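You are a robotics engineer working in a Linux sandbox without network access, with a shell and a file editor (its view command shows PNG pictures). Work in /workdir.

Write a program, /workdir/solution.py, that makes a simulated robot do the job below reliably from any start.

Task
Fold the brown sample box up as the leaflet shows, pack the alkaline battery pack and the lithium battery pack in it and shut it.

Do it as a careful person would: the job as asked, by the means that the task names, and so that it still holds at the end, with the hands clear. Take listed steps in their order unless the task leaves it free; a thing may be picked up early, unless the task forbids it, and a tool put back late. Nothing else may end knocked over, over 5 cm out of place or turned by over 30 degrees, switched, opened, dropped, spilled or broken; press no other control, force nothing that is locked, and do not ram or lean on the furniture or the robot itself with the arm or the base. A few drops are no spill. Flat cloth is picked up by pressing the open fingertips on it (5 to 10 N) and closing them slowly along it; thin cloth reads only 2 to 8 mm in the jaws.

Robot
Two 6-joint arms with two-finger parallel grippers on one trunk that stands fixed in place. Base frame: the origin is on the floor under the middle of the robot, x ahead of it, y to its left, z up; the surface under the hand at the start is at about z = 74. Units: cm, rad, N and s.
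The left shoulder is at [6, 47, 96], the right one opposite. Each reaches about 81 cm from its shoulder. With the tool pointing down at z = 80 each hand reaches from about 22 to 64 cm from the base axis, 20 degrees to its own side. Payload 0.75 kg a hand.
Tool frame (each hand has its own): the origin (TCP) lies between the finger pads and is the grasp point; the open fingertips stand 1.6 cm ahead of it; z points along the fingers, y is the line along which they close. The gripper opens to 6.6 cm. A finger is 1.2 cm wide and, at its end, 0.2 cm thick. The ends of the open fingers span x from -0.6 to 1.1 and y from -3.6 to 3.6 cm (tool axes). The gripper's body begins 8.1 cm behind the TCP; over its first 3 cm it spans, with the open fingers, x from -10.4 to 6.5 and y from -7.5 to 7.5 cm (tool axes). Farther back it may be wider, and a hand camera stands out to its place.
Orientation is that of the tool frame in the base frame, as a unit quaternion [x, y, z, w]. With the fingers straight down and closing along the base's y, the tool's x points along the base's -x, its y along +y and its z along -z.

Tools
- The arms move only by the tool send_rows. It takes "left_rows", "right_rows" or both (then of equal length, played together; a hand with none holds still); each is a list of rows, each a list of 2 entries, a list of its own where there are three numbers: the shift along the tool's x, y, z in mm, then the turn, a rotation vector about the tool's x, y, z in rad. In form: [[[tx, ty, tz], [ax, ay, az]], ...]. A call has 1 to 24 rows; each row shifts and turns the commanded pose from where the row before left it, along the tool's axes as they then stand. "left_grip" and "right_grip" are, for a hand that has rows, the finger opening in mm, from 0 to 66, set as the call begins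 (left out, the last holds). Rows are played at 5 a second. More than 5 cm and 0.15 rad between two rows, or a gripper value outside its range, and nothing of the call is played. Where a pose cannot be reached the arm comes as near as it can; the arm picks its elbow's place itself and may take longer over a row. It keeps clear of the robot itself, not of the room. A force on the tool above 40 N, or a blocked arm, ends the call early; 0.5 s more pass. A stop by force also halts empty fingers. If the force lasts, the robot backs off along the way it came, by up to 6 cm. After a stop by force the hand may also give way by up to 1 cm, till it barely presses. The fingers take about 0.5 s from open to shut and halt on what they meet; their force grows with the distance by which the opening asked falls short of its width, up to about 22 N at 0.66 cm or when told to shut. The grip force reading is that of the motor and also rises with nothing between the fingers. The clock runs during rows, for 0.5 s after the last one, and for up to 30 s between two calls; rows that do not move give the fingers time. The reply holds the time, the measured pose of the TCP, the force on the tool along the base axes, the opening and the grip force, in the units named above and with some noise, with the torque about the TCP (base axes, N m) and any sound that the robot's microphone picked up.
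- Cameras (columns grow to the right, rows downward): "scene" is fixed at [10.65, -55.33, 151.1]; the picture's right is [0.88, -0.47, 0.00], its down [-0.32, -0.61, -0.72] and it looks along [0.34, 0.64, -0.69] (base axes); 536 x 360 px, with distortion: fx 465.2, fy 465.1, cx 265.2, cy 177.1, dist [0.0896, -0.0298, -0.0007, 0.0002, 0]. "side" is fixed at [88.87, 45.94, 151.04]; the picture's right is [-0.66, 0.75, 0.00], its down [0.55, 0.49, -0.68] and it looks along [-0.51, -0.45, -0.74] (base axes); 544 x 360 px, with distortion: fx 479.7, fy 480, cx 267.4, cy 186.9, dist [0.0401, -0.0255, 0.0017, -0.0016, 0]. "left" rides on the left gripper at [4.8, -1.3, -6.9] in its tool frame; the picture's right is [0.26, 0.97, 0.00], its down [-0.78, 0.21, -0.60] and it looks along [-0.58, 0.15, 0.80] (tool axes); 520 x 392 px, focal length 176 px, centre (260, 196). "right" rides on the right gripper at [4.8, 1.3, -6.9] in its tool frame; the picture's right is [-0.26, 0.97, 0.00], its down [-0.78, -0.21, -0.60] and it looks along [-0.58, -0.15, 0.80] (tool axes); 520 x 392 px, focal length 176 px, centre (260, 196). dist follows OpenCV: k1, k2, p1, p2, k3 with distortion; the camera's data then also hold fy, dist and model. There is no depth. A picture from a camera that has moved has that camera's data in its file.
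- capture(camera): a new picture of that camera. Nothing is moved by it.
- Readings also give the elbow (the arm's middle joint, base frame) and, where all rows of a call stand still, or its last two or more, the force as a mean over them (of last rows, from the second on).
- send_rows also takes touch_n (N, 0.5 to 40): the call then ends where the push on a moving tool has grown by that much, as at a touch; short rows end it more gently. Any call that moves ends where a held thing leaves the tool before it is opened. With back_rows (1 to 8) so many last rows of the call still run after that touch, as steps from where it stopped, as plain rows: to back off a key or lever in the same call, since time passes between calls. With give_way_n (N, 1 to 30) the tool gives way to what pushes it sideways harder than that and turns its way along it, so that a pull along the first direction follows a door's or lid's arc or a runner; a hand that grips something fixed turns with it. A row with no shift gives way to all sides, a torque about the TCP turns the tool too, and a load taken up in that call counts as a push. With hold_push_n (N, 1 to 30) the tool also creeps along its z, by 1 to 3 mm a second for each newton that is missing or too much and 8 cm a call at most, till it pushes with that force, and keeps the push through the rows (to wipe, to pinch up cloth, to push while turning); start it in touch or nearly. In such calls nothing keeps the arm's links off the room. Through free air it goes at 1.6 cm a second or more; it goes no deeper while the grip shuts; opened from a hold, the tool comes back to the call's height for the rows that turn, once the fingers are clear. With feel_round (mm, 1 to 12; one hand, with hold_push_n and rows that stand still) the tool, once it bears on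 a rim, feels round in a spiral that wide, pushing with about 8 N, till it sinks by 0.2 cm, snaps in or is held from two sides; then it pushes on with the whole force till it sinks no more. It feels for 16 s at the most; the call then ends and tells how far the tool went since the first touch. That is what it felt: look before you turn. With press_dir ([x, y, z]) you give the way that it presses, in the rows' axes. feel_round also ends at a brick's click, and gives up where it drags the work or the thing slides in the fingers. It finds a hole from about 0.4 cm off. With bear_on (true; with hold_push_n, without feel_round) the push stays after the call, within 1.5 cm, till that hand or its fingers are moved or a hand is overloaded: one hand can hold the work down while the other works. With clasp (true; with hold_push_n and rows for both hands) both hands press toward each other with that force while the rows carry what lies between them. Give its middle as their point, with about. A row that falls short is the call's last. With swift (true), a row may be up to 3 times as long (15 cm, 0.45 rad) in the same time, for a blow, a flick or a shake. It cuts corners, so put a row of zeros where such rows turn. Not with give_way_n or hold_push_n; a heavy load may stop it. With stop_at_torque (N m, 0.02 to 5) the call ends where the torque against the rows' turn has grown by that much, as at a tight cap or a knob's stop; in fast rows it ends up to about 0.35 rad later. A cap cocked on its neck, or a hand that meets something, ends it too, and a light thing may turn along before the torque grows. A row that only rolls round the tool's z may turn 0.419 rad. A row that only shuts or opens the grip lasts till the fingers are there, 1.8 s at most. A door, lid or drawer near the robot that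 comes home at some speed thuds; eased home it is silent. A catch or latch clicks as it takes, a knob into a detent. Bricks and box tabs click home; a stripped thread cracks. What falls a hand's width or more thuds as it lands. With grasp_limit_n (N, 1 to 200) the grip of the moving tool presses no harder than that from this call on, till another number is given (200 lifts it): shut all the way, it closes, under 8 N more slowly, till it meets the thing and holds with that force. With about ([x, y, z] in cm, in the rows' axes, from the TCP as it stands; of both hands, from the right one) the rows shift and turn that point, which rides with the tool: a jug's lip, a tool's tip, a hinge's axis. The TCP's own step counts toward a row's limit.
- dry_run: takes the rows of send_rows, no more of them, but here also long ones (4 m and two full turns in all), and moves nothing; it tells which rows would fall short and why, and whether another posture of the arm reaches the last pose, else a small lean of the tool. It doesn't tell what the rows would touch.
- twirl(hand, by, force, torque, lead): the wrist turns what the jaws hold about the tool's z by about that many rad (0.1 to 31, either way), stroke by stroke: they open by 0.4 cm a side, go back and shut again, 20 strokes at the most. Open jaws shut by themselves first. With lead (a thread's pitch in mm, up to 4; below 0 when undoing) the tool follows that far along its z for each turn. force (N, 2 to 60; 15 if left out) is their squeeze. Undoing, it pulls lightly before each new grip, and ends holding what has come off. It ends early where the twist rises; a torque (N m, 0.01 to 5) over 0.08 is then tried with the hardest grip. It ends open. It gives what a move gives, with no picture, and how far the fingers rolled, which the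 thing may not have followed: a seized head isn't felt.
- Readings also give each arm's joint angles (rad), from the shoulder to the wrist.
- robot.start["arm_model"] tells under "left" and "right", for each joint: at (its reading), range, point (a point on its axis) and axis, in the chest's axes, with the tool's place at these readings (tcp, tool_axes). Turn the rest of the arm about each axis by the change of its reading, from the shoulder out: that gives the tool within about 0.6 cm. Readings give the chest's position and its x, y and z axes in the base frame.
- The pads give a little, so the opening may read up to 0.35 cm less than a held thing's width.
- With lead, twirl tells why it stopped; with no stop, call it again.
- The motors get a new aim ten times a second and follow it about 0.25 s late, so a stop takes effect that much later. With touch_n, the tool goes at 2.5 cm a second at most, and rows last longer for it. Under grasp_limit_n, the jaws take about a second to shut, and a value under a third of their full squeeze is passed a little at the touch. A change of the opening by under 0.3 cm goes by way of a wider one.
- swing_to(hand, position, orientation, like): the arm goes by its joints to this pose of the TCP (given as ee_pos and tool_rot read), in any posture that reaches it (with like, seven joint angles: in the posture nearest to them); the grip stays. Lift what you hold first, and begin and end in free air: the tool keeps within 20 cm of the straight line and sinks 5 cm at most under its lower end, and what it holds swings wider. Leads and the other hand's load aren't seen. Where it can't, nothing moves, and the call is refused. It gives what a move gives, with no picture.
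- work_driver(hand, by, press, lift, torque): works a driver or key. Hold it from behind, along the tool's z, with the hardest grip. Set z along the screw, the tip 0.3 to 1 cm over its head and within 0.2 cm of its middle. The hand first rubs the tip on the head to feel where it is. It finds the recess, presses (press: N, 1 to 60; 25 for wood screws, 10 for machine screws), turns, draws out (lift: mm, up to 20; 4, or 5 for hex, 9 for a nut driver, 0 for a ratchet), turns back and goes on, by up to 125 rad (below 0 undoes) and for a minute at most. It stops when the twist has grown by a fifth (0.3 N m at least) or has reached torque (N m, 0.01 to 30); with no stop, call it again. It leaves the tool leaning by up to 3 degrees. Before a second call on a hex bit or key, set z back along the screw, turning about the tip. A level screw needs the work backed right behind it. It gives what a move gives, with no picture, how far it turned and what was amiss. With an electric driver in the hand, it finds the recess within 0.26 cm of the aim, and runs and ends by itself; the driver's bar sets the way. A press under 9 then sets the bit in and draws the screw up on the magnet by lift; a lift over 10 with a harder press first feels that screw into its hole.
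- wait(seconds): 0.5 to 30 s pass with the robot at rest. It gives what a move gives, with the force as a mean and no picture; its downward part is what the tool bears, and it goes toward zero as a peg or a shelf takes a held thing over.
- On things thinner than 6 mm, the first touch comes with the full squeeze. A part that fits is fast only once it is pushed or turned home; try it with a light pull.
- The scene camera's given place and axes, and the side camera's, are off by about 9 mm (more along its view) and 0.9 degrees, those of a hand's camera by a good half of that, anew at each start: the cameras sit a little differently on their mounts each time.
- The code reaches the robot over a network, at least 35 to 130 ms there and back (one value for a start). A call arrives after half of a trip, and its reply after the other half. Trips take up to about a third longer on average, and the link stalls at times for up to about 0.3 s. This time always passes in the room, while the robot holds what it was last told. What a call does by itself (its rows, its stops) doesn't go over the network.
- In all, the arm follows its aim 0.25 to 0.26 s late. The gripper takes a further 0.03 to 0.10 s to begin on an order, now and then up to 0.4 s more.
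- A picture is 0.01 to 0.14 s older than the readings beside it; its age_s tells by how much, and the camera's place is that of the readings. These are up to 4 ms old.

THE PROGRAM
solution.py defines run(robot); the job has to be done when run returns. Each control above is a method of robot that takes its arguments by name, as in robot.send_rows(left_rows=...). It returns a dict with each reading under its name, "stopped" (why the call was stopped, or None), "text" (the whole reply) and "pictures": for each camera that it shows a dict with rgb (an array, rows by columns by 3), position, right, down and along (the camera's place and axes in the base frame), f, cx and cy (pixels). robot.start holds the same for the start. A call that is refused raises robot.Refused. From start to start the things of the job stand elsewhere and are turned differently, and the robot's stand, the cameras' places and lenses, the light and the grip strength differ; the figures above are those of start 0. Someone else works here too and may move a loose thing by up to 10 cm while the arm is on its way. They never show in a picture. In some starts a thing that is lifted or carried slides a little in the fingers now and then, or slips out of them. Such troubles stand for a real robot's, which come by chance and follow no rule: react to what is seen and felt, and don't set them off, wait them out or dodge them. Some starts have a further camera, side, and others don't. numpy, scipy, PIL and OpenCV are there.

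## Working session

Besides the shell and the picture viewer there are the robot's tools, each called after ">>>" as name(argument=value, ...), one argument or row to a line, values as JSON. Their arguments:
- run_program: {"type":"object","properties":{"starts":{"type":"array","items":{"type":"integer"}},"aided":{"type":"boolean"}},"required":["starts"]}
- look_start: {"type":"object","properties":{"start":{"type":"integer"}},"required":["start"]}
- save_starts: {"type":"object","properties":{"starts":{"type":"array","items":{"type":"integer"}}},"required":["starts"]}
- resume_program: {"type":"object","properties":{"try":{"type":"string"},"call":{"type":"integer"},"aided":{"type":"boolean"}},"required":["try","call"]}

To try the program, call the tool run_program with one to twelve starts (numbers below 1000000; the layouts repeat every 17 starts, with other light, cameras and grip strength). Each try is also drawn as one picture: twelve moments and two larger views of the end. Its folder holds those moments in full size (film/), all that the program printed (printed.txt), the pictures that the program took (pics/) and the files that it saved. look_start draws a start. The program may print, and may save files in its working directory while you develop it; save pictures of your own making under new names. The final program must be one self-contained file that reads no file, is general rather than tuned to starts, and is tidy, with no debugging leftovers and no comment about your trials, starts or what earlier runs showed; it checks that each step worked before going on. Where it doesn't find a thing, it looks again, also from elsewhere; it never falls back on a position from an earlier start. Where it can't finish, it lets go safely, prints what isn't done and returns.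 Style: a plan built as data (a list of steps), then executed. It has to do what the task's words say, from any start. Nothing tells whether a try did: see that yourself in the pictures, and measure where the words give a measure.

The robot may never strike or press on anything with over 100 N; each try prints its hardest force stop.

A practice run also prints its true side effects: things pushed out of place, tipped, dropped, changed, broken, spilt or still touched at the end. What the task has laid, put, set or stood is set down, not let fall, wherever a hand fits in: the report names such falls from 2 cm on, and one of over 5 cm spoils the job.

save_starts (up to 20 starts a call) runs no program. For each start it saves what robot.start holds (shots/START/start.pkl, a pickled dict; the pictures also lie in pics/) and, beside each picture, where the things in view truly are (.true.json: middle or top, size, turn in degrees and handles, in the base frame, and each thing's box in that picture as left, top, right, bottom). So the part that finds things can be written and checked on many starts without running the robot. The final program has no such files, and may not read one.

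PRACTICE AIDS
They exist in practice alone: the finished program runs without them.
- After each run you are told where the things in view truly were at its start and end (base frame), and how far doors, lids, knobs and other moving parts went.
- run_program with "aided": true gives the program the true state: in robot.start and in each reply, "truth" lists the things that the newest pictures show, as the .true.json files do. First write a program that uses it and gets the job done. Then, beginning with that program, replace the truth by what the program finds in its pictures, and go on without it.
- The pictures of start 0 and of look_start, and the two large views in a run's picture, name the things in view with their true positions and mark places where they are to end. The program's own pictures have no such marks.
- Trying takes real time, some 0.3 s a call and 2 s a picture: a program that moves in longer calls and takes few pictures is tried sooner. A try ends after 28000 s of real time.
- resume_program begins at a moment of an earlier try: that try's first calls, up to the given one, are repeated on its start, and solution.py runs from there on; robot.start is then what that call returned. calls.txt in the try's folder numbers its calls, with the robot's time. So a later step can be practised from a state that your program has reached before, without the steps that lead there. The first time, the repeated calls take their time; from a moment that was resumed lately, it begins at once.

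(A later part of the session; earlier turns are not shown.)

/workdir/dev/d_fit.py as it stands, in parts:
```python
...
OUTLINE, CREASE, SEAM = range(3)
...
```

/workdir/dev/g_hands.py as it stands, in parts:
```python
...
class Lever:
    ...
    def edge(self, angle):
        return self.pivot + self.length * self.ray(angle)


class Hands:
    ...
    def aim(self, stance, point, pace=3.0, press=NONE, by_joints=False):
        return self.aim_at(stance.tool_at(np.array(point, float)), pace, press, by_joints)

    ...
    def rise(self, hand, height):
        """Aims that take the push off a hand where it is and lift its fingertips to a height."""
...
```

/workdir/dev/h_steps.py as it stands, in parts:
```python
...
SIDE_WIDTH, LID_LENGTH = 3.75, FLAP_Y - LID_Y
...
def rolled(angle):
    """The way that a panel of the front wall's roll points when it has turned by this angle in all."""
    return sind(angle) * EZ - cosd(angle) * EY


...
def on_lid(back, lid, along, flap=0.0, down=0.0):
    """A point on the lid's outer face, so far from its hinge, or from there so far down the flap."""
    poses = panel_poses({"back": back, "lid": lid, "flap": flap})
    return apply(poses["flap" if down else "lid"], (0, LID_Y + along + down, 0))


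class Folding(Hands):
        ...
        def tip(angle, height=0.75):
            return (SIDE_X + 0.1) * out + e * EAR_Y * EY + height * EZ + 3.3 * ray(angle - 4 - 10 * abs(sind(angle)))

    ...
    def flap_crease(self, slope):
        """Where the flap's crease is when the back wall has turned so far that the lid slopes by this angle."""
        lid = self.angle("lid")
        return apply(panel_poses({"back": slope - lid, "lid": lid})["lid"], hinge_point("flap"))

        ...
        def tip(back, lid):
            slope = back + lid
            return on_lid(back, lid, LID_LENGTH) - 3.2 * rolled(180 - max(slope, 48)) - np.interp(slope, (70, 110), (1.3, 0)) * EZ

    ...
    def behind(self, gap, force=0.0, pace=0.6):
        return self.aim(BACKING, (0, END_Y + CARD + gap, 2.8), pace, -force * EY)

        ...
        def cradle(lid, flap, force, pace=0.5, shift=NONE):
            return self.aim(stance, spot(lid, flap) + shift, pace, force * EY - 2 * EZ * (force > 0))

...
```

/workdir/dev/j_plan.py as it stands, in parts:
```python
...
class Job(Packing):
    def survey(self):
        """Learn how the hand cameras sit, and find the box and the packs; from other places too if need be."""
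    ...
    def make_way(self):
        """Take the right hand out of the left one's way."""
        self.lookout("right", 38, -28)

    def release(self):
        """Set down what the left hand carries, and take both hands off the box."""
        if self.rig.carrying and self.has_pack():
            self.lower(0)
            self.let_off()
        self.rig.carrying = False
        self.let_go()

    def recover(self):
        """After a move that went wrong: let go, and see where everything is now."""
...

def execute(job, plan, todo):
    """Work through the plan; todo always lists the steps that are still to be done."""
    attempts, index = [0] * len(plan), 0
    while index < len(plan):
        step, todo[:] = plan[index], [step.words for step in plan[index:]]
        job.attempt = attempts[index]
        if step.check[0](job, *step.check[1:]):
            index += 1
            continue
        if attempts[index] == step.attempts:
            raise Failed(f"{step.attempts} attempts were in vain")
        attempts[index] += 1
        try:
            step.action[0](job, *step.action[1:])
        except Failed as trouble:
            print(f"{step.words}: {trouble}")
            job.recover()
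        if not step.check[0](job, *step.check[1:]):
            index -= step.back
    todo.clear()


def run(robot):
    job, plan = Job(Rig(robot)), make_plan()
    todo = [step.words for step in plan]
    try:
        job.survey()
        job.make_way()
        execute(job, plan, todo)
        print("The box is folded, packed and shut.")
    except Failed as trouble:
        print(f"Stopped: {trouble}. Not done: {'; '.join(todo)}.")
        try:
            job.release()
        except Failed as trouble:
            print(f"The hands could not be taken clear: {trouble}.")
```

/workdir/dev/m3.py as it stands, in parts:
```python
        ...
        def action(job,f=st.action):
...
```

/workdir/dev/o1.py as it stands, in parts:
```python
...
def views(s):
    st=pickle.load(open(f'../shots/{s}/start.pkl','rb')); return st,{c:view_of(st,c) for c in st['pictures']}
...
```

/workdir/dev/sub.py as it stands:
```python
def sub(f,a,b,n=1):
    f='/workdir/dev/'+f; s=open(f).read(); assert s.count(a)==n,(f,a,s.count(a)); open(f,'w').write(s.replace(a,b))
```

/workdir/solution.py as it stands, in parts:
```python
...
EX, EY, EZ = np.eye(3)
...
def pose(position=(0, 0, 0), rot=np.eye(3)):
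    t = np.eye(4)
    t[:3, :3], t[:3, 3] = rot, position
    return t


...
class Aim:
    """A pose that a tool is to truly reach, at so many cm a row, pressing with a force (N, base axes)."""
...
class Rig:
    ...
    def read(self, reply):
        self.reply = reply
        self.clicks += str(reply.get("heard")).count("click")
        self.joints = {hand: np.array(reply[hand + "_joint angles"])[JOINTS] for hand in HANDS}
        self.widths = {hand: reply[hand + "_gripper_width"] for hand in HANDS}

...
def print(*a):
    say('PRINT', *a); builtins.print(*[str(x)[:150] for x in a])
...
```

View /workdir/v/a.png

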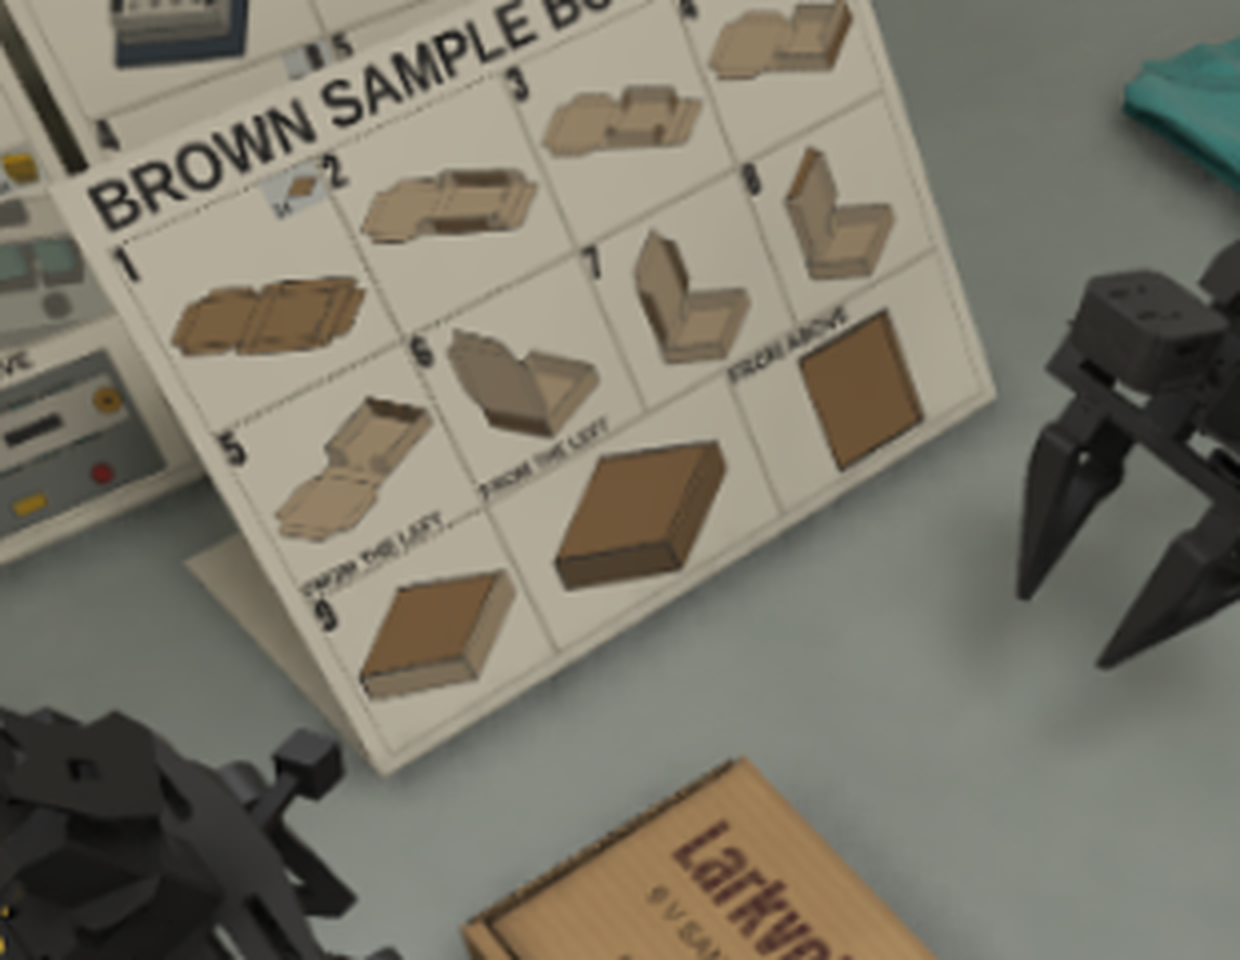

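```bash
cd /workdir/dev; python3 - <<'E'
from sub import *
sub('j_plan.py','''def execute(job, plan, todo):''','''def insist(action):
    """Do something that may safely be done again, and once more if a move in it is stopped."""
    try:
        action()
    except Failed:
        action()


def execute(job, plan, todo):''',1)
sub('j_plan.py','''            job.recover()
''','''            insist(job.recover)
''',1)
sub('j_plan.py','''        job.survey()
        job.make_way()
''','''        insist(job.survey)
        insist(job.make_way)
''',1)
sub('j_plan.py','''            job.release()
        except''','''            insist(job.release)
        except''',1)
E
awk 'length>125 {print FILENAME": "FNR": "length": "$0}' [a-z]_*.py
```

```text
d_fit.py: 310: 135:             shift = least_squares(lambda shift: np.r_[0.3 * beyond(shift, points), shift], shift, loss="cauchy", f_scale=0.3 * scale).x
g_hands.py: 207: 133:             across = np.interp(angle - start, (0, 15), (0, CREASE_TORQUE * np.interp(angle, (40, 90, 130, 145), (1, 0.6, 0.6, 1.7))))
g_hands.py: 218: 136:                     self.aim(stance, lever.edge(rest) + 1.5 * lever.out), self.aim(stance, lever.edge(rest) + 1.5 * lever.out + 4 * EZ))
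h_steps.py: 71: 127:                               self.touch(hand, apply(start, spot), 0.5, -presses[hand] * EZ)] for hand, spot in spots.items()})
h_steps.py: 75: 129:             presses = {hand: press - 0.7 * max(self.rig.reply[hand + "_ft_force"][2] - 18, 0) for hand, press in presses.items()}
h_steps.py: 105: 127:         """Overfold a side, so that its crease takes a set, and let it spring back upright. That splays both its ears alike."""
h_steps.py: 263: 136:             for width, z, down, force in ((1.4, 0.6, 4, 200), (1.4, 1.7, 0, 200), (0, 1.7, 0, 200), (0, 0.6, 14, 9), (0, 0.6, 10, 200)):
h_steps.py: 369: 127:         self.come(hand, Stance(self.near, 0, (90 - slope) * EY, 4.5), self.flap_crease(start) + 4.5 * lever.ray(slope - 8), 14)
h_steps.py: 430: 130:             return on_lid(back, lid, LID_LENGTH) - 3.2 * rolled(180 - max(slope, 48)) - np.interp(slope, (70, 110), (1.3, 0)) * EZ
h_steps.py: 436: 129:         self.follow(hand, self.aim(stance, tip(back, lid) + 4 * EY - 0.7 * EZ), self.aim(stance, tip(back, lid) - 0.7 * EZ, 1.5))
h_steps.py: 472: 134:         self.follow(self.stern, *self.rise(self.stern, 11), self.aim(BACKING, (0, 11, 8)), self.behind(1.6, pace=3.0), self.behind(0))
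h_steps.py: 474: 129:             self.rig.move({hand: [cradle(67, 85, force - 0.5), cradle(70, 104, force)], self.stern: [self.behind(0, 1 + force)]})
h_steps.py: 487: 130:         self.rig.move({self.bow: [self.aim(self.on_top(5.2), on_lid(90, 90, 13), 0.5, -8 * EZ)], self.stern: [self.behind(0, 4)]})
h_steps.py: 497: 128:                 self.follow(hand, *[Aim(tool)] * 3, Aim(tool @ pose(-5 * EZ), 1.5), width=min(self.rig.widths[hand] + 1.2, 6.6))
i_packs.py: 16: 132:         self.follow(hand, *self.rise(hand, 14), Aim(stance.tool_at(np.array([x, y, TABLE_Z + 20])), 4.0, by_joints=True), width=6.6)
i_packs.py: 86: 138:                 self.follow("left", *self.rise("left", over), Aim(self.grip_on(pack, side, lean) @ pose(-over * EZ), 4.0, by_joints=True))
j_plan.py: 14: 128:             calibrated |= {view.camera for view in views[-2:] if view.camera not in calibrated and calibrate_mount(world, view)}
j_plan.py: 80: 132:     plan += [Step(f"lift the {side(s)} side off the table", (Job.loosen, s), (Job.stands, 12, ("side", s)), 6) for s in (NEAR, FAR)]
j_plan.py: 85: 127:     plan += [Step(f"set the {side(s)} side upright", (Job.square_side, s), (Job.stands, 82, ("side", s))) for s in (NEAR, FAR)]
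```

```bash
cd /workdir/dev; python3 - <<'E'
from sub import *
import ast,glob
sub('j_plan.py','insist(job.survey)','job.survey()',1)
def tree(): return ast.dump(ast.parse(''.join(open(f).read() for f in sorted(glob.glob('[a-z]_*.py')))))
before=tree()
def br(f,a,at,indent):
    assert at in a
    sub(f,a,a.replace(at,at.rstrip()+'\n'+' '*indent,1),1)
br('d_fit.py','shift], shift, loss="cauchy"','shift], shift, ',34)
br('g_hands.py','np.interp(angle - start, (0, 15), (0, CREASE','(0, 15), ',31)
br('g_hands.py','1.5 * lever.out), self.aim(stance, lever.edge(rest)','lever.out), ',20)
br('h_steps.py','-presses[hand] * EZ)] for hand, spot in spots.items()})\n        miss','EZ)] ',23)
br('h_steps.py','- 18, 0) for hand, press','0) ',23)
br('h_steps.py','(0, 1.7, 0, 200), (0, 0.6, 14, 9)','(0, 1.7, 0, 200), ',42)
br('h_steps.py','* EY, 4.5), self.flap_crease(start)','4.5), ',18)
br('h_steps.py','- 0.7 * EZ), self.aim(stance, tip(back, lid) - 0.7','EZ), ',20)
br('h_steps.py','(0, 11, 8)), self.behind(1.6','8)), ',20)
br('h_steps.py','cradle(70, 104, force)], self.stern','force)], ',27)
br('h_steps.py','0.5, -8 * EZ)], self.stern: [self.behind(0, 4)','EZ)], ',23)
br('h_steps.py','pose(-5 * EZ), 1.5), width=min','1.5), ',28)
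br('i_packs.py','*self.rise(hand, 14), Aim(','14), ',20)
br('i_packs.py','*self.rise("left", over), Aim(','over), ',28)
br('j_plan.py','for view in views[-2:] if view','[-2:] ',27)
br('j_plan.py','("side", s)), 6) for s','6) ',13)
br('j_plan.py','82, ("side", s))) for s','s))) ',13)
sub('h_steps.py','''            return on_lid(back, lid, LID_LENGTH) - 3.2 * rolled(180 - max(slope, 48)) - np.interp(slope, (70, 110), (1.3, 0)) * EZ''',
'''            return (on_lid(back, lid, LID_LENGTH) - 3.2 * rolled(180 - max(slope, 48))
                    - np.interp(slope, (70, 110), (1.3, 0)) * EZ)''',1)
print(before==tree())
sub('h_steps.py','''so that its crease takes a set, and let it spring back upright. That splays both its ears alike."""''','''so that its crease takes a set, and let it spring back upright. That splays its ears."""''',1)
E
cat [a-z]_*.py > ../solution.py; python3 -m py_compile ../solution.py; python3 - <<'E'
import re
s=open('/workdir/solution.py').read()
for m in re.finditer(r'\n+# -----',s): print(m.group(0).count('\n'),end=' ')
E
python3 m2.py 16,5,0 2>&1 | tail -8; tail -50 ../solution.py
```

```text
True
3 3 3 3 3 3 2 1 2 3 3 0 raise_back() t=696 hands:4.1
0 press_roll() t=710 hands:26.3
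0 twist_wing(1,) t=749 hands:13.8 lbox:1.0(f3-('side', -1)#288) rbox:-1.6(f3-flap#296)
0 twist_wing(-1,) t=788 hands:6.7 lbox:0.8(f3-('side', 1)#302)
0 crimp_flap() t=817 hands:6.9 rbox:-2.1(f3-lid#322)
   grip (-1, 0)0 pack_in('red',) t=841 hands:18.5
   grip (1, 0)0 pack_in('blue',) t=864 lreach:2.6 llim:10.0([ 52.  60.  48.  -0.  72. -38.]#351) hands:18.2
0 shut() t=965 lreach:2.6 hands:1.8(f1-tip#369) lbox:-2.1(f3-lid#375) rbox:-0.3(f3-flap#361)
             Step("pack the lithium battery pack", (Job.pack_in, LITHIUM), (Job.packed, LITHIUM), 6),
             Step("shut the lid and tuck its flap in", (Job.shut,), (Job.lid_down,), back=5),
             Step("press the lid home", (Job.shut_tight,), (Job.lid_home,), 4, back=1)]
    return plan


def insist(action):
    """Do something that may safely be done again, and once more if a move in it is stopped."""
    try:
        action()
    except Failed:
        action()


def execute(job, plan, todo):
    """Work through the plan; todo always lists the steps that are still to be done."""
    attempts, index = [0] * len(plan), 0
    while index < len(plan):
        step, todo[:] = plan[index], [step.words for step in plan[index:]]
        job.attempt = attempts[index]
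        if step.check[0](job, *step.check[1:]):
            index += 1
            continue
        if attempts[index] == step.attempts:
            raise Failed(f"{step.attempts} attempts were in vain")
        attempts[index] += 1
        try:
            step.action[0](job, *step.action[1:])
        except Failed as trouble:
            print(f"{step.words}: {trouble}")
            insist(job.recover)
        if not step.check[0](job, *step.check[1:]):
            index -= step.back
    todo.clear()


def run(robot):
    job, plan = Job(Rig(robot)), make_plan()
    todo = [step.words for step in plan]
    try:
        job.survey()
        insist(job.make_way)
        execute(job, plan, todo)
        print("The box is folded, packed and shut.")
    except Failed as trouble:
        print(f"Stopped: {trouble}. Not done: {'; '.join(todo)}.")
        try:
            insist(job.release)
        except Failed as trouble:
            print(f"The hands could not be taken clear: {trouble}.")
```

```bash
cd /workdir/dev; python3 - <<'E'
import glob
fs=sorted(glob.glob('[a-z]_*.py'))
for i,f in enumerate(fs):
    s=open(f).read().strip('\n')+'\n'
    open(f,'w').write(('\n\n' if i else '')+s)
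E
cat [a-z]_*.py > ../solution.py; python3 -m py_compile ../solution.py; python3 - <<'E'
import re
s=open('/workdir/solution.py').read()
for m in re.finditer(r'\n+# -----',s): print(m.group(0).count('\n'),end=' ')
E
mkdir -p old/v8; cp [a-z]_*.py old/v8/; cp ../solution.py old/v8/solution.txt
```

```text
3 3 3 3 3 3 3 3 3 3 3 
```

>>> run_program(
  starts=[102,107,118,106,108,109,110,111,117,112,104,115],
)

```text
start 102: the program ran to its end; ended at 1043 s after 529 calls; force stops 0; side effects: none; picture: runs/059_start102/film.png
truly, at the start (base frame, cm): brown sample box middle [48.7, -0.5, 74.1], turned -163.0 degrees; alkaline battery pack middle [38.2, 23.4, 74.9], turned -89.0 degrees; brown sample box inside top [48.7, -0.7, 74.3], turned -163.0 degrees; lithium battery pack middle [55.3, 24.1, 74.9], turned -143.0 degrees; brown sample box inner wall middle [44.7, 12.7, 74.1], turned to 0.0 degrees (shut 90.0, open 0.0); brown sample box right side middle [39.1, -3.4, 74.1], turned to 0.0 degrees (shut 90.0, open 0.0); brown sample box wall top middle [45.3, 10.7, 74.1], turned to 0.0 degrees (shut 90.0, open 0.0); brown sample box right front ear middle [36.3, 5.8, 74.1], turned to 0.0 degrees (shut 90.0, open 0.0); brown sample box front wall middle [45.9, 8.6, 74.1], turned to -0.0 degrees (shut 90.0, open 0.0); brown sample box right back ear middle [41.9, -12.5, 74.1], turned to 0.0 degrees (shut 90.0, open 0.0); brown sample box left front ear middle [55.5, 11.5, 74.1], turned to 0.0 degrees (shut 90.0, open 0.0); brown sample box right lid wing middle [45.4, -21.2, 74.1], turned to 0.0 degrees (shut 90.0, open 0.0); brown sample box back wall middle [51.4, -9.7, 74.1], turned to -0.0 degrees (shut 90.0, open 0.0); brown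 sample box lid middle [54.1, -18.3, 74.1], turned to -0.0 degrees (shut 90.0, open 0.0); brown sample box left side middle [58.3, 2.4, 74.1], turned to 0.0 degrees (shut 90.0, open 0.0)
truly, at the end (base frame, cm): brown sample box middle [37.2, 1.6, 74.1], turned -180.0 degrees; alkaline battery pack middle [34.0, 1.2, 75.2], turned -90.0 degrees; brown sample box inside top [37.2, 1.4, 74.3], turned -180.0 degrees; lithium battery pack middle [40.5, 0.6, 75.2], turned -90.0 degrees; brown sample box wall top middle [37.1, 8.9, 77.8], turned to 92.4 degrees (shut 90.0, open 0.0); brown sample box front wall middle [37.1, 9.2, 76.0], turned to 89.2 degrees (shut 90.0, open 0.0); brown sample box inner wall middle [37.1, 8.5, 76.0], turned to 86.5 degrees (shut 90.0, open 0.0); brown sample box lid flap middle [37.2, 8.1, 75.8], turned to 82.7 degrees (shut 90.0, open 0.0); brown sample box right front ear middle [31.3, 8.8, 76.0], turned to 89.5 degrees (shut 90.0, open 0.0); brown sample box left front ear middle [43.0, 8.9, 76.0], turned to 89.4 degrees (shut 90.0, open 0.0); brown sample box back wall middle [37.3, -6.2, 76.0], turned to 86.2 degrees (shut 90.0, open 0.0); brown sample box right back ear middle [31.2, -5.8, 76.0], turned to 89.2 degrees (shut 90.0, open 0.0); brown sample box left back ear middle [43.3, -5.7, 76.0], turned to 89.2 degrees (shut 90.0, open 0.0); brown sample box lid middle [37.2, 0.8, 77.5], turned to 96.4 degrees (shut 90.0, open 0.0); brown sample box right side middle [29.0, 1.5, 76.0], turned to 89.9 degrees (shut 90.0, open 0.0); brown sample box left side middle [45.4, 1.6, 76.0], turned to 89.7 degrees (shut 90.0, open 0.0)
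truly, parts that move: brown sample box inner wall turns from 90 (shut) to 0 (open) degrees: 0 at the start, 0 to 110.9 on the way, 86.5 at the end; brown sample box right side turns from 90 (shut) to 0 (open) degrees: 0 at the start, 0 to 148.4 on the way, 89.9 at the end; brown sample box wall top turns from 90 (shut) to 0 (open) degrees: 0 at the start, 0 to 98.8 on the way, 92.4 at the end; brown sample box right front ear turns from 90 (shut) to 0 (open) degrees: 0 at the start, -36.2 to 149.3 on the way, 89.5 at the end; brown sample box front wall turns from 90 (shut) to 0 (open) degrees: -0 at the start, -0.2 to 91 on the way, 89.2 at the end; brown sample box right back ear turns from 90 (shut) to 0 (open) degrees: 0 at the start, -36.1 to 152.6 on the way, 89.2 at the end; brown sample box left front ear turns from 90 (shut) to 0 (open) degrees: 0 at the start, -25.6 to 146.8 on the way, 89.4 at the end; brown sample box right lid wing turns from 90 (shut) to 0 (open) degrees: 0 at the start, 0 to 149 on the way, 87.7 at the end
The box is folded, packed and shut.

start 107: the program ran to its end; ended at 1183 s after 581 calls; force stops 1, the hardest at 40 N; side effects: none; picture: runs/059_start107/film.png
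truly, at the start (base frame, cm): brown sample box middle [33.8, -14.9, 74.1], turned 1.0 degrees; alkaline battery pack middle [31.4, 23.9, 74.9], turned -98.0 degrees; brown sample box inside top [33.8, -14.7, 74.3], turned 1.0 degrees; lithium battery pack middle [45.2, 20.2, 74.9], turned -84.0 degrees; brown sample box right side middle [43.8, -14.8, 74.1], turned to 0.0 degrees (shut 90.0, open 0.0); brown sample box right front ear middle [43.9, -24.4, 74.1], turned to 0.0 degrees (shut 90.0, open 0.0); brown sample box front wall middle [33.9, -24.4, 74.1], turned to -0.0 degrees (shut 90.0, open 0.0); brown sample box right back ear middle [43.6, -5.3, 74.1], turned to 0.0 degrees (shut 90.0, open 0.0); brown sample box back wall middle [33.6, -5.4, 74.1], turned to -0.0 degrees (shut 90.0, open 0.0); brown sample box wall top middle [33.9, -26.6, 74.1], turned to 0.0 degrees (shut 90.0, open 0.0); brown sample box inner wall middle [33.9, -28.8, 74.1], turned to 0.0 degrees (shut 90.0, open 0.0); brown sample box left side middle [23.7, -15.0, 74.1], turned to 0.0 degrees (shut 90.0, open 0.0); brown sample box left front ear middle [23.9, -24.6, 74.1], turned to 0.0 degrees (shut 90.0, open 0.0); brown sample box left back ear middle [23.6, -5.6, 74.1], turned to 0.0 degrees (shut 90.0, open 0.0); box leaflet middle [64.9, -12.3, 87.3], turned -91.0 degrees; brown sample box right lid wing middle [42.6, 4.0, 74.1], turned to 0.0 degrees (shut 90.0, open 0.0)
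truly, at the end (base frame, cm): brown sample box middle [37.4, -0.6, 74.1], turned -2.0 degrees; alkaline battery pack middle [33.7, -0.2, 75.2], turned -90.0 degrees; brown sample box inside top [37.4, -0.5, 74.3], turned -2.0 degrees; lithium battery pack middle [40.9, -0.6, 75.2], turned 89.0 degrees; brown sample box wall top middle [37.2, -8.0, 77.8], turned to 91.9 degrees (shut 90.0, open 0.0); brown sample box front wall middle [37.2, -8.3, 76.0], turned to 89.2 degrees (shut 90.0, open 0.0); brown sample box inner wall middle [37.2, -7.6, 76.0], turned to 87.0 degrees (shut 90.0, open 0.0); brown sample box lid flap middle [37.2, -7.2, 75.7], turned to 86.4 degrees (shut 90.0, open 0.0); brown sample box back wall middle [37.7, 7.1, 76.0], turned to 89.1 degrees (shut 90.0, open 0.0); brown sample box left back ear middle [31.6, 6.9, 76.0], turned to 89.4 degrees (shut 90.0, open 0.0); brown sample box right back ear middle [43.7, 6.5, 76.0], turned to 89.4 degrees (shut 90.0, open 0.0); brown sample box lid middle [37.4, -0.1, 77.5], turned to 93.6 degrees (shut 90.0, open 0.0); brown sample box left side middle [29.3, -0.4, 76.0], turned to 89.5 degrees (shut 90.0, open 0.0); brown sample box left lid wing middle [29.7, 0.0, 76.1], turned to 87.4 degrees (shut 90.0, open 0.0); brown sample box right side middle [45.6, -0.9, 76.0], turned to 89.3 degrees (shut 90.0, open 0.0); brown sample box right lid wing middle [45.2, -0.5, 76.1], turned to 88.0 degrees (shut 90.0, open 0.0)
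truly, parts that move: brown sample box right side turns from 90 (shut) to 0 (open) degrees: 0 at the start, -0.4 to 158.3 on the way, 89.3 at the end; brown sample box right front ear turns from 90 (shut) to 0 (open) degrees: 0 at the start, -70.6 to 151.7 on the way, 89.7 at the end; brown sample box front wall turns from 90 (shut) to 0 (open) degrees: -0 at the start, -0 to 90.7 on the way, 89.2 at the end; brown sample box right back ear turns from 90 (shut) to 0 (open) degrees: 0 at the start, -70.6 to 152.5 on the way, 89.4 at the end; brown sample box back wall turns from 90 (shut) to 0 (open) degrees: -0 at the start, -0.1 to 90.7 on the way, 89.1 at the end; brown sample box wall top turns from 90 (shut) to 0 (open) degrees: 0 at the start, 0 to 97.9 on the way, 91.9 at the end; brown sample box inner wall turns from 90 (shut) to 0 (open) degrees: 0 at the start, 0 to 109.5 on the way, 87 at the end; brown sample box left side turns from 90 (shut) to 0 (open) degrees: 0 at the start, 0 to 150.6 on the way, 89.5 at the end
fold the far wing in: a move was stopped: stopped in row 4 (right hand): the force on the tool passed its limit at 40 N (the readings are from after the stop); the commanded pose is now the measured one
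The box is folded, packed and shut.

start 118: the program ran to its end; ended at 1131 s after 579 calls; force stops 0; side effects: none; picture: runs/059_start118/film.png
truly, at the start (base frame, cm): brown sample box middle [29.9, -16.1, 74.1], turned -156.0 degrees; alkaline battery pack middle [30.7, 16.3, 74.9], turned 172.0 degrees; brown sample box inside top [30.0, -16.3, 74.3], turned -156.0 degrees; lithium battery pack middle [50.9, 7.9, 74.9], turned 136.0 degrees; brown sample box left side middle [39.1, -12.1, 74.1], turned to 0.0 degrees (shut 90.0, open 0.0); brown sample box back wall middle [33.8, -24.8, 74.1], turned to -0.0 degrees (shut 90.0, open 0.0); brown sample box front wall middle [26.0, -7.4, 74.1], turned to -0.0 degrees (shut 90.0, open 0.0); brown sample box left back ear middle [42.8, -20.7, 74.1], turned to 0.0 degrees (shut 90.0, open 0.0); brown sample box left front ear middle [35.2, -3.3, 74.1], turned to 0.0 degrees (shut 90.0, open 0.0); brown sample box right side middle [20.7, -20.2, 74.1], turned to 0.0 degrees (shut 90.0, open 0.0); brown sample box wall top middle [25.2, -5.4, 74.1], turned to 0.0 degrees (shut 90.0, open 0.0); brown sample box inner wall middle [24.3, -3.4, 74.1], turned to 0.0 degrees (shut 90.0, open 0.0); brown sample box right back ear middle [24.6, -28.8, 74.1], turned to 0.0 degrees (shut 90.0, open 0.0); brown sample box right front ear middle [16.9, -11.4, 74.1], turned to 0.0 degrees (shut 90.0, open 0.0); box leaflet middle [59.5, -20.6, 87.3], turned -91.0 degrees; brown sample box lid middle [37.4, -33.0, 74.1], turned to -0.0 degrees (shut 90.0, open 0.0)
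truly, at the end (base frame, cm): brown sample box middle [37.2, 4.2, 74.1], turned -174.0 degrees; alkaline battery pack middle [33.9, 3.0, 75.2], turned 97.0 degrees; brown sample box inside top [37.2, 4.1, 74.3], turned -174.0 degrees; lithium battery pack middle [40.2, 4.2, 75.2], turned 97.0 degrees; brown sample box wall top middle [36.3, 11.5, 77.8], turned to 93.1 degrees (shut 90.0, open 0.0); brown sample box front wall middle [36.3, 11.9, 76.0], turned to 89.2 degrees (shut 90.0, open 0.0); brown sample box inner wall middle [36.4, 11.2, 76.0], turned to 85.8 degrees (shut 90.0, open 0.0); brown sample box lid flap middle [36.4, 10.7, 75.7], turned to 82.7 degrees (shut 90.0, open 0.0); brown sample box back wall middle [38.0, -3.5, 76.0], turned to 86.2 degrees (shut 90.0, open 0.0); brown sample box right back ear middle [32.0, -3.7, 75.9], turned to 89.2 degrees (shut 90.0, open 0.0); brown sample box left back ear middle [44.0, -2.4, 76.0], turned to 89.2 degrees (shut 90.0, open 0.0); brown sample box lid middle [37.2, 3.5, 77.5], turned to 96.4 degrees (shut 90.0, open 0.0); brown sample box left side middle [45.3, 5.2, 76.0], turned to 89.7 degrees (shut 90.0, open 0.0); brown sample box left lid wing middle [44.9, 4.6, 76.1], turned to 89.7 degrees (shut 90.0, open 0.0); brown sample box right side middle [29.1, 3.3, 76.0], turned to 90.7 degrees (shut 90.0, open 0.0); brown sample box right lid wing middle [29.5, 2.8, 76.1], turned to 88.0 degrees (shut 90.0, open 0.0)
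truly, parts that move: brown sample box left side turns from 90 (shut) to 0 (open) degrees: 0 at the start, -0.1 to 147.7 on the way, 89.7 at the end; brown sample box back wall turns from 90 (shut) to 0 (open) degrees: -0 at the start, -0.8 to 90.7 on the way, 86.2 at the end; brown sample box front wall turns from 90 (shut) to 0 (open) degrees: -0 at the start, -0.2 to 90.7 on the way, 89.2 at the end; brown sample box left back ear turns from 90 (shut) to 0 (open) degrees: 0 at the start, -33 to 150 on the way, 89.2 at the end; brown sample box left front ear turns from 90 (shut) to 0 (open) degrees: 0 at the start, -33.1 to 164.3 on the way, 89.4 at the end; brown sample box right side turns from 90 (shut) to 0 (open) degrees: 0 at the start, 0 to 158.3 on the way, 90.7 at the end; brown sample box wall top turns from 90 (shut) to 0 (open) degrees: 0 at the start, 0 to 98.1 on the way, 93.1 at the end; brown sample box inner wall turns from 90 (shut) to 0 (open) degrees: 0 at the start, 0 to 110.2 on the way, 85.8 at the end
The box is folded, packed and shut.

start 106: the program ran to its end; ended at 1150 s after 581 calls; force stops 0; side effects: none; picture: runs/059_start106/film.png
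truly, at the start (base frame, cm): brown sample box middle [44.8, -20.5, 74.1], turned 179.0 degrees; alkaline battery pack middle [38.7, 22.7, 74.9], turned -105.0 degrees; brown sample box inside top [44.8, -20.7, 74.3], turned 179.0 degrees; lithium battery pack middle [35.2, 10.5, 74.9], turned 166.0 degrees; brown sample box right back ear middle [34.7, -29.8, 74.1], turned to 0.0 degrees (shut 90.0, open 0.0); brown sample box right side middle [34.8, -20.4, 74.1], turned to 0.0 degrees (shut 90.0, open 0.0); brown sample box back wall middle [44.7, -30.0, 74.1], turned to -0.0 degrees (shut 90.0, open 0.0); brown sample box right lid wing middle [35.5, -39.2, 74.1], turned to 0.0 degrees (shut 90.0, open 0.0); brown sample box right front ear middle [34.9, -10.8, 74.1], turned to 0.0 degrees (shut 90.0, open 0.0); brown sample box lid middle [44.6, -39.0, 74.1], turned to -0.0 degrees (shut 90.0, open 0.0); brown sample box front wall middle [44.9, -11.0, 74.1], turned to -0.0 degrees (shut 90.0, open 0.0); brown sample box left back ear middle [54.6, -30.0, 74.1], turned to 0.0 degrees (shut 90.0, open 0.0); brown sample box left side middle [54.8, -20.6, 74.1], turned to 0.0 degrees (shut 90.0, open 0.0); brown sample box wall top middle [44.9, -8.8, 74.1], turned to 0.0 degrees (shut 90.0, open 0.0); brown sample box inner wall middle [44.9, -6.6, 74.1], turned to 0.0 degrees (shut 90.0, open 0.0); brown sample box left lid wing middle [53.6, -39.4, 74.1], turned to 0.0 degrees (shut 90.0, open 0.0)
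truly, at the end (base frame, cm): brown sample box middle [38.4, 1.2, 74.1], turned -180.0 degrees; alkaline battery pack middle [35.2, 0.9, 75.2], turned -89.0 degrees; brown sample box inside top [38.4, 1.0, 74.3], turned -180.0 degrees; lithium battery pack middle [41.5, 1.0, 75.2], turned 90.0 degrees; brown sample box wall top middle [38.4, 8.6, 77.8], turned to 92.1 degrees (shut 90.0, open 0.0); brown sample box front wall middle [38.4, 8.9, 76.0], turned to 89.2 degrees (shut 90.0, open 0.0); brown sample box inner wall middle [38.4, 8.2, 76.0], turned to 86.8 degrees (shut 90.0, open 0.0); brown sample box lid flap middle [38.4, 7.8, 75.7], turned to 86.0 degrees (shut 90.0, open 0.0); brown sample box right front ear middle [32.5, 8.5, 76.0], turned to 89.5 degrees (shut 90.0, open 0.0); brown sample box left front ear middle [44.3, 8.6, 76.0], turned to 89.4 degrees (shut 90.0, open 0.0); brown sample box back wall middle [38.5, -6.5, 76.0], turned to 88.8 degrees (shut 90.0, open 0.0); brown sample box left back ear middle [44.5, -6.1, 76.0], turned to 89.4 degrees (shut 90.0, open 0.0); brown sample box right back ear middle [32.5, -6.2, 76.0], turned to 89.4 degrees (shut 90.0, open 0.0); brown sample box lid middle [38.4, 0.6, 77.5], turned to 93.9 degrees (shut 90.0, open 0.0); brown sample box right side middle [30.3, 1.1, 76.0], turned to 90.0 degrees (shut 90.0, open 0.0); brown sample box right lid wing middle [30.7, 0.8, 76.1], turned to 87.2 degrees (shut 90.0, open 0.0)
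truly, parts that move: brown sample box right back ear turns from 90 (shut) to 0 (open) degrees: 0 at the start, -71.6 to 152.8 on the way, 89.4 at the end; brown sample box right side turns from 90 (shut) to 0 (open) degrees: 0 at the start, 0 to 158.4 on the way, 90 at the end; brown sample box back wall turns from 90 (shut) to 0 (open) degrees: -0 at the start, -0.1 to 90.7 on the way, 88.8 at the end; brown sample box right lid wing turns from 90 (shut) to 0 (open) degrees: 0 at the start, 0 to 147.8 on the way, 87.2 at the end; brown sample box right front ear turns from 90 (shut) to 0 (open) degrees: 0 at the start, -71.6 to 156.6 on the way, 89.5 at the end; brown sample box lid turns from 90 (shut) to 0 (open) degrees: -0 at the start, -12.6 to 93.9 on the way, 93.9 at the end; brown sample box front wall turns from 90 (shut) to 0 (open) degrees: -0 at the start, -0.2 to 90.8 on the way, 89.2 at the end; brown sample box left back ear turns from 90 (shut) to 0 (open) degrees: 0 at the start, -23.8 to 150.8 on the way, 89.4 at the end
move the packs out of the way: the fingers have missed the red pack
The box is folded, packed and shut.

start 108: the program ran to its end; ended at 1157 s after 560 calls; force stops 0; side effects: none; picture: runs/059_start108/film.png
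truly, at the start (base frame, cm): brown sample box middle [43.4, -2.2, 74.1], turned -176.0 degrees; alkaline battery pack middle [34.4, 30.0, 74.9], turned 106.0 degrees; brown sample box inside top [43.4, -2.4, 74.3], turned -176.0 degrees; lithium battery pack middle [49.7, 22.7, 74.9], turned 64.0 degrees; brown sample box right back ear middle [34.1, -12.4, 74.1], turned to 0.0 degrees (shut 90.0, open 0.0); brown sample box right side middle [33.4, -2.9, 74.1], turned to 0.0 degrees (shut 90.0, open 0.0); brown sample box inner wall middle [42.4, 11.6, 74.1], turned to 0.0 degrees (shut 90.0, open 0.0); brown sample box back wall middle [44.1, -11.7, 74.1], turned to -0.0 degrees (shut 90.0, open 0.0); brown sample box wall top middle [42.6, 9.5, 74.1], turned to 0.0 degrees (shut 90.0, open 0.0); brown sample box right lid wing middle [35.7, -21.6, 74.1], turned to 0.0 degrees (shut 90.0, open 0.0); brown sample box front wall middle [42.7, 7.3, 74.1], turned to -0.0 degrees (shut 90.0, open 0.0); brown sample box right front ear middle [32.8, 6.6, 74.1], turned to 0.0 degrees (shut 90.0, open 0.0); brown sample box lid middle [44.8, -20.7, 74.1], turned to -0.0 degrees (shut 90.0, open 0.0); brown sample box left front ear middle [52.7, 8.1, 74.1], turned to 0.0 degrees (shut 90.0, open 0.0); brown sample box left back ear middle [54.0, -10.9, 74.1], turned to 0.0 degrees (shut 90.0, open 0.0); brown sample box left side middle [53.4, -1.5, 74.1], turned to 0.0 degrees (shut 90.0, open 0.0)
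truly, at the end (base frame, cm): brown sample box middle [37.1, 1.8, 74.1], turned -178.0 degrees; alkaline battery pack middle [34.0, 1.4, 75.2], turned 92.0 degrees; brown sample box inside top [37.1, 1.6, 74.3], turned -178.0 degrees; lithium battery pack middle [40.5, 1.1, 75.2], turned 92.0 degrees; brown sample box wall top middle [36.9, 9.1, 77.8], turned to 92.7 degrees (shut 90.0, open 0.0); brown sample box front wall middle [36.8, 9.4, 76.0], turned to 89.2 degrees (shut 90.0, open 0.0); brown sample box inner wall middle [36.9, 8.7, 76.0], turned to 86.2 degrees (shut 90.0, open 0.0); brown sample box back wall middle [37.4, -6.0, 76.0], turned to 86.5 degrees (shut 90.0, open 0.0); brown sample box lid flap middle [36.9, 8.3, 75.8], turned to 83.3 degrees (shut 90.0, open 0.0); brown sample box left front ear middle [42.7, 9.3, 76.0], turned to 89.4 degrees (shut 90.0, open 0.0); brown sample box right front ear middle [31.0, 8.9, 76.0], turned to 89.5 degrees (shut 90.0, open 0.0); brown sample box right back ear middle [31.4, -5.8, 76.0], turned to 89.2 degrees (shut 90.0, open 0.0); brown sample box left back ear middle [43.5, -5.4, 76.0], turned to 89.2 degrees (shut 90.0, open 0.0); brown sample box lid middle [37.2, 1.0, 77.5], turned to 95.9 degrees (shut 90.0, open 0.0); brown sample box left side middle [45.3, 2.1, 76.0], turned to 89.5 degrees (shut 90.0, open 0.0); brown sample box right side middle [29.0, 1.4, 76.0], turned to 89.7 degrees (shut 90.0, open 0.0)
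truly, parts that move: brown sample box right back ear turns from 90 (shut) to 0 (open) degrees: 0 at the start, -65 to 151.6 on the way, 89.2 at the end; brown sample box right side turns from 90 (shut) to 0 (open) degrees: 0 at the start, 0 to 156.4 on the way, 89.7 at the end; brown sample box inner wall turns from 90 (shut) to 0 (open) degrees: 0 at the start, 0 to 110.7 on the way, 86.2 at the end; brown sample box back wall turns from 90 (shut) to 0 (open) degrees: -0 at the start, -0.1 to 90.7 on the way, 86.5 at the end; brown sample box wall top turns from 90 (shut) to 0 (open) degrees: 0 at the start, 0 to 98.9 on the way, 92.7 at the end; brown sample box right lid wing turns from 90 (shut) to 0 (open) degrees: 0 at the start, 0 to 148 on the way, 87.5 at the end; brown sample box front wall turns from 90 (shut) to 0 (open) degrees: -0 at the start, -0.2 to 90.8 on the way, 89.2 at the end; brown sample box right front ear turns from 90 (shut) to 0 (open) degrees: 0 at the start, -65 to 155.8 on the way, 89.5 at the end
move the packs out of the way: a move was stopped: stopped in row 2 (left hand): the held thing left the tool; the commanded pose is now the measured one
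The box is folded, packed and shut.

start 109: the program ran to its end; ended at 1091 s after 533 calls; force stops 0; side effects: none; picture: runs/059_start109/film.png
truly, at the start (base frame, cm): brown sample box middle [43.5, -12.3, 74.1], turned 151.0 degrees; alkaline battery pack middle [50.0, 11.5, 74.9], turned 168.0 degrees; brown sample box inside top [43.4, -12.4, 74.3], turned 151.0 degrees; lithium battery pack middle [53.3, 21.8, 74.9], turned -24.0 degrees; brown sample box right side middle [34.7, -7.5, 74.1], turned to 0.0 degrees (shut 90.0, open 0.0); brown sample box right back ear middle [30.2, -15.8, 74.1], turned to 0.0 degrees (shut 90.0, open 0.0); brown sample box right front ear middle [39.3, 0.9, 74.1], turned to 0.0 degrees (shut 90.0, open 0.0); brown sample box back wall middle [38.9, -20.6, 74.1], turned to -0.0 degrees (shut 90.0, open 0.0); brown sample box front wall middle [48.0, -3.9, 74.1], turned to -0.0 degrees (shut 90.0, open 0.0); brown sample box wall top middle [49.1, -2.0, 74.1], turned to 0.0 degrees (shut 90.0, open 0.0); brown sample box right lid wing middle [26.5, -24.4, 74.1], turned to 0.0 degrees (shut 90.0, open 0.0); brown sample box inner wall middle [50.1, -0.1, 74.1], turned to 0.0 degrees (shut 90.0, open 0.0); brown sample box lid middle [34.6, -28.5, 74.1], turned to -0.0 degrees (shut 90.0, open 0.0); brown sample box left side middle [52.3, -17.1, 74.1], turned to 0.0 degrees (shut 90.0, open 0.0); brown sample box left back ear middle [47.7, -25.3, 74.1], turned to 0.0 degrees (shut 90.0, open 0.0); brown sample box left front ear middle [56.8, -8.6, 74.1], turned to 0.0 degrees (shut 90.0, open 0.0)
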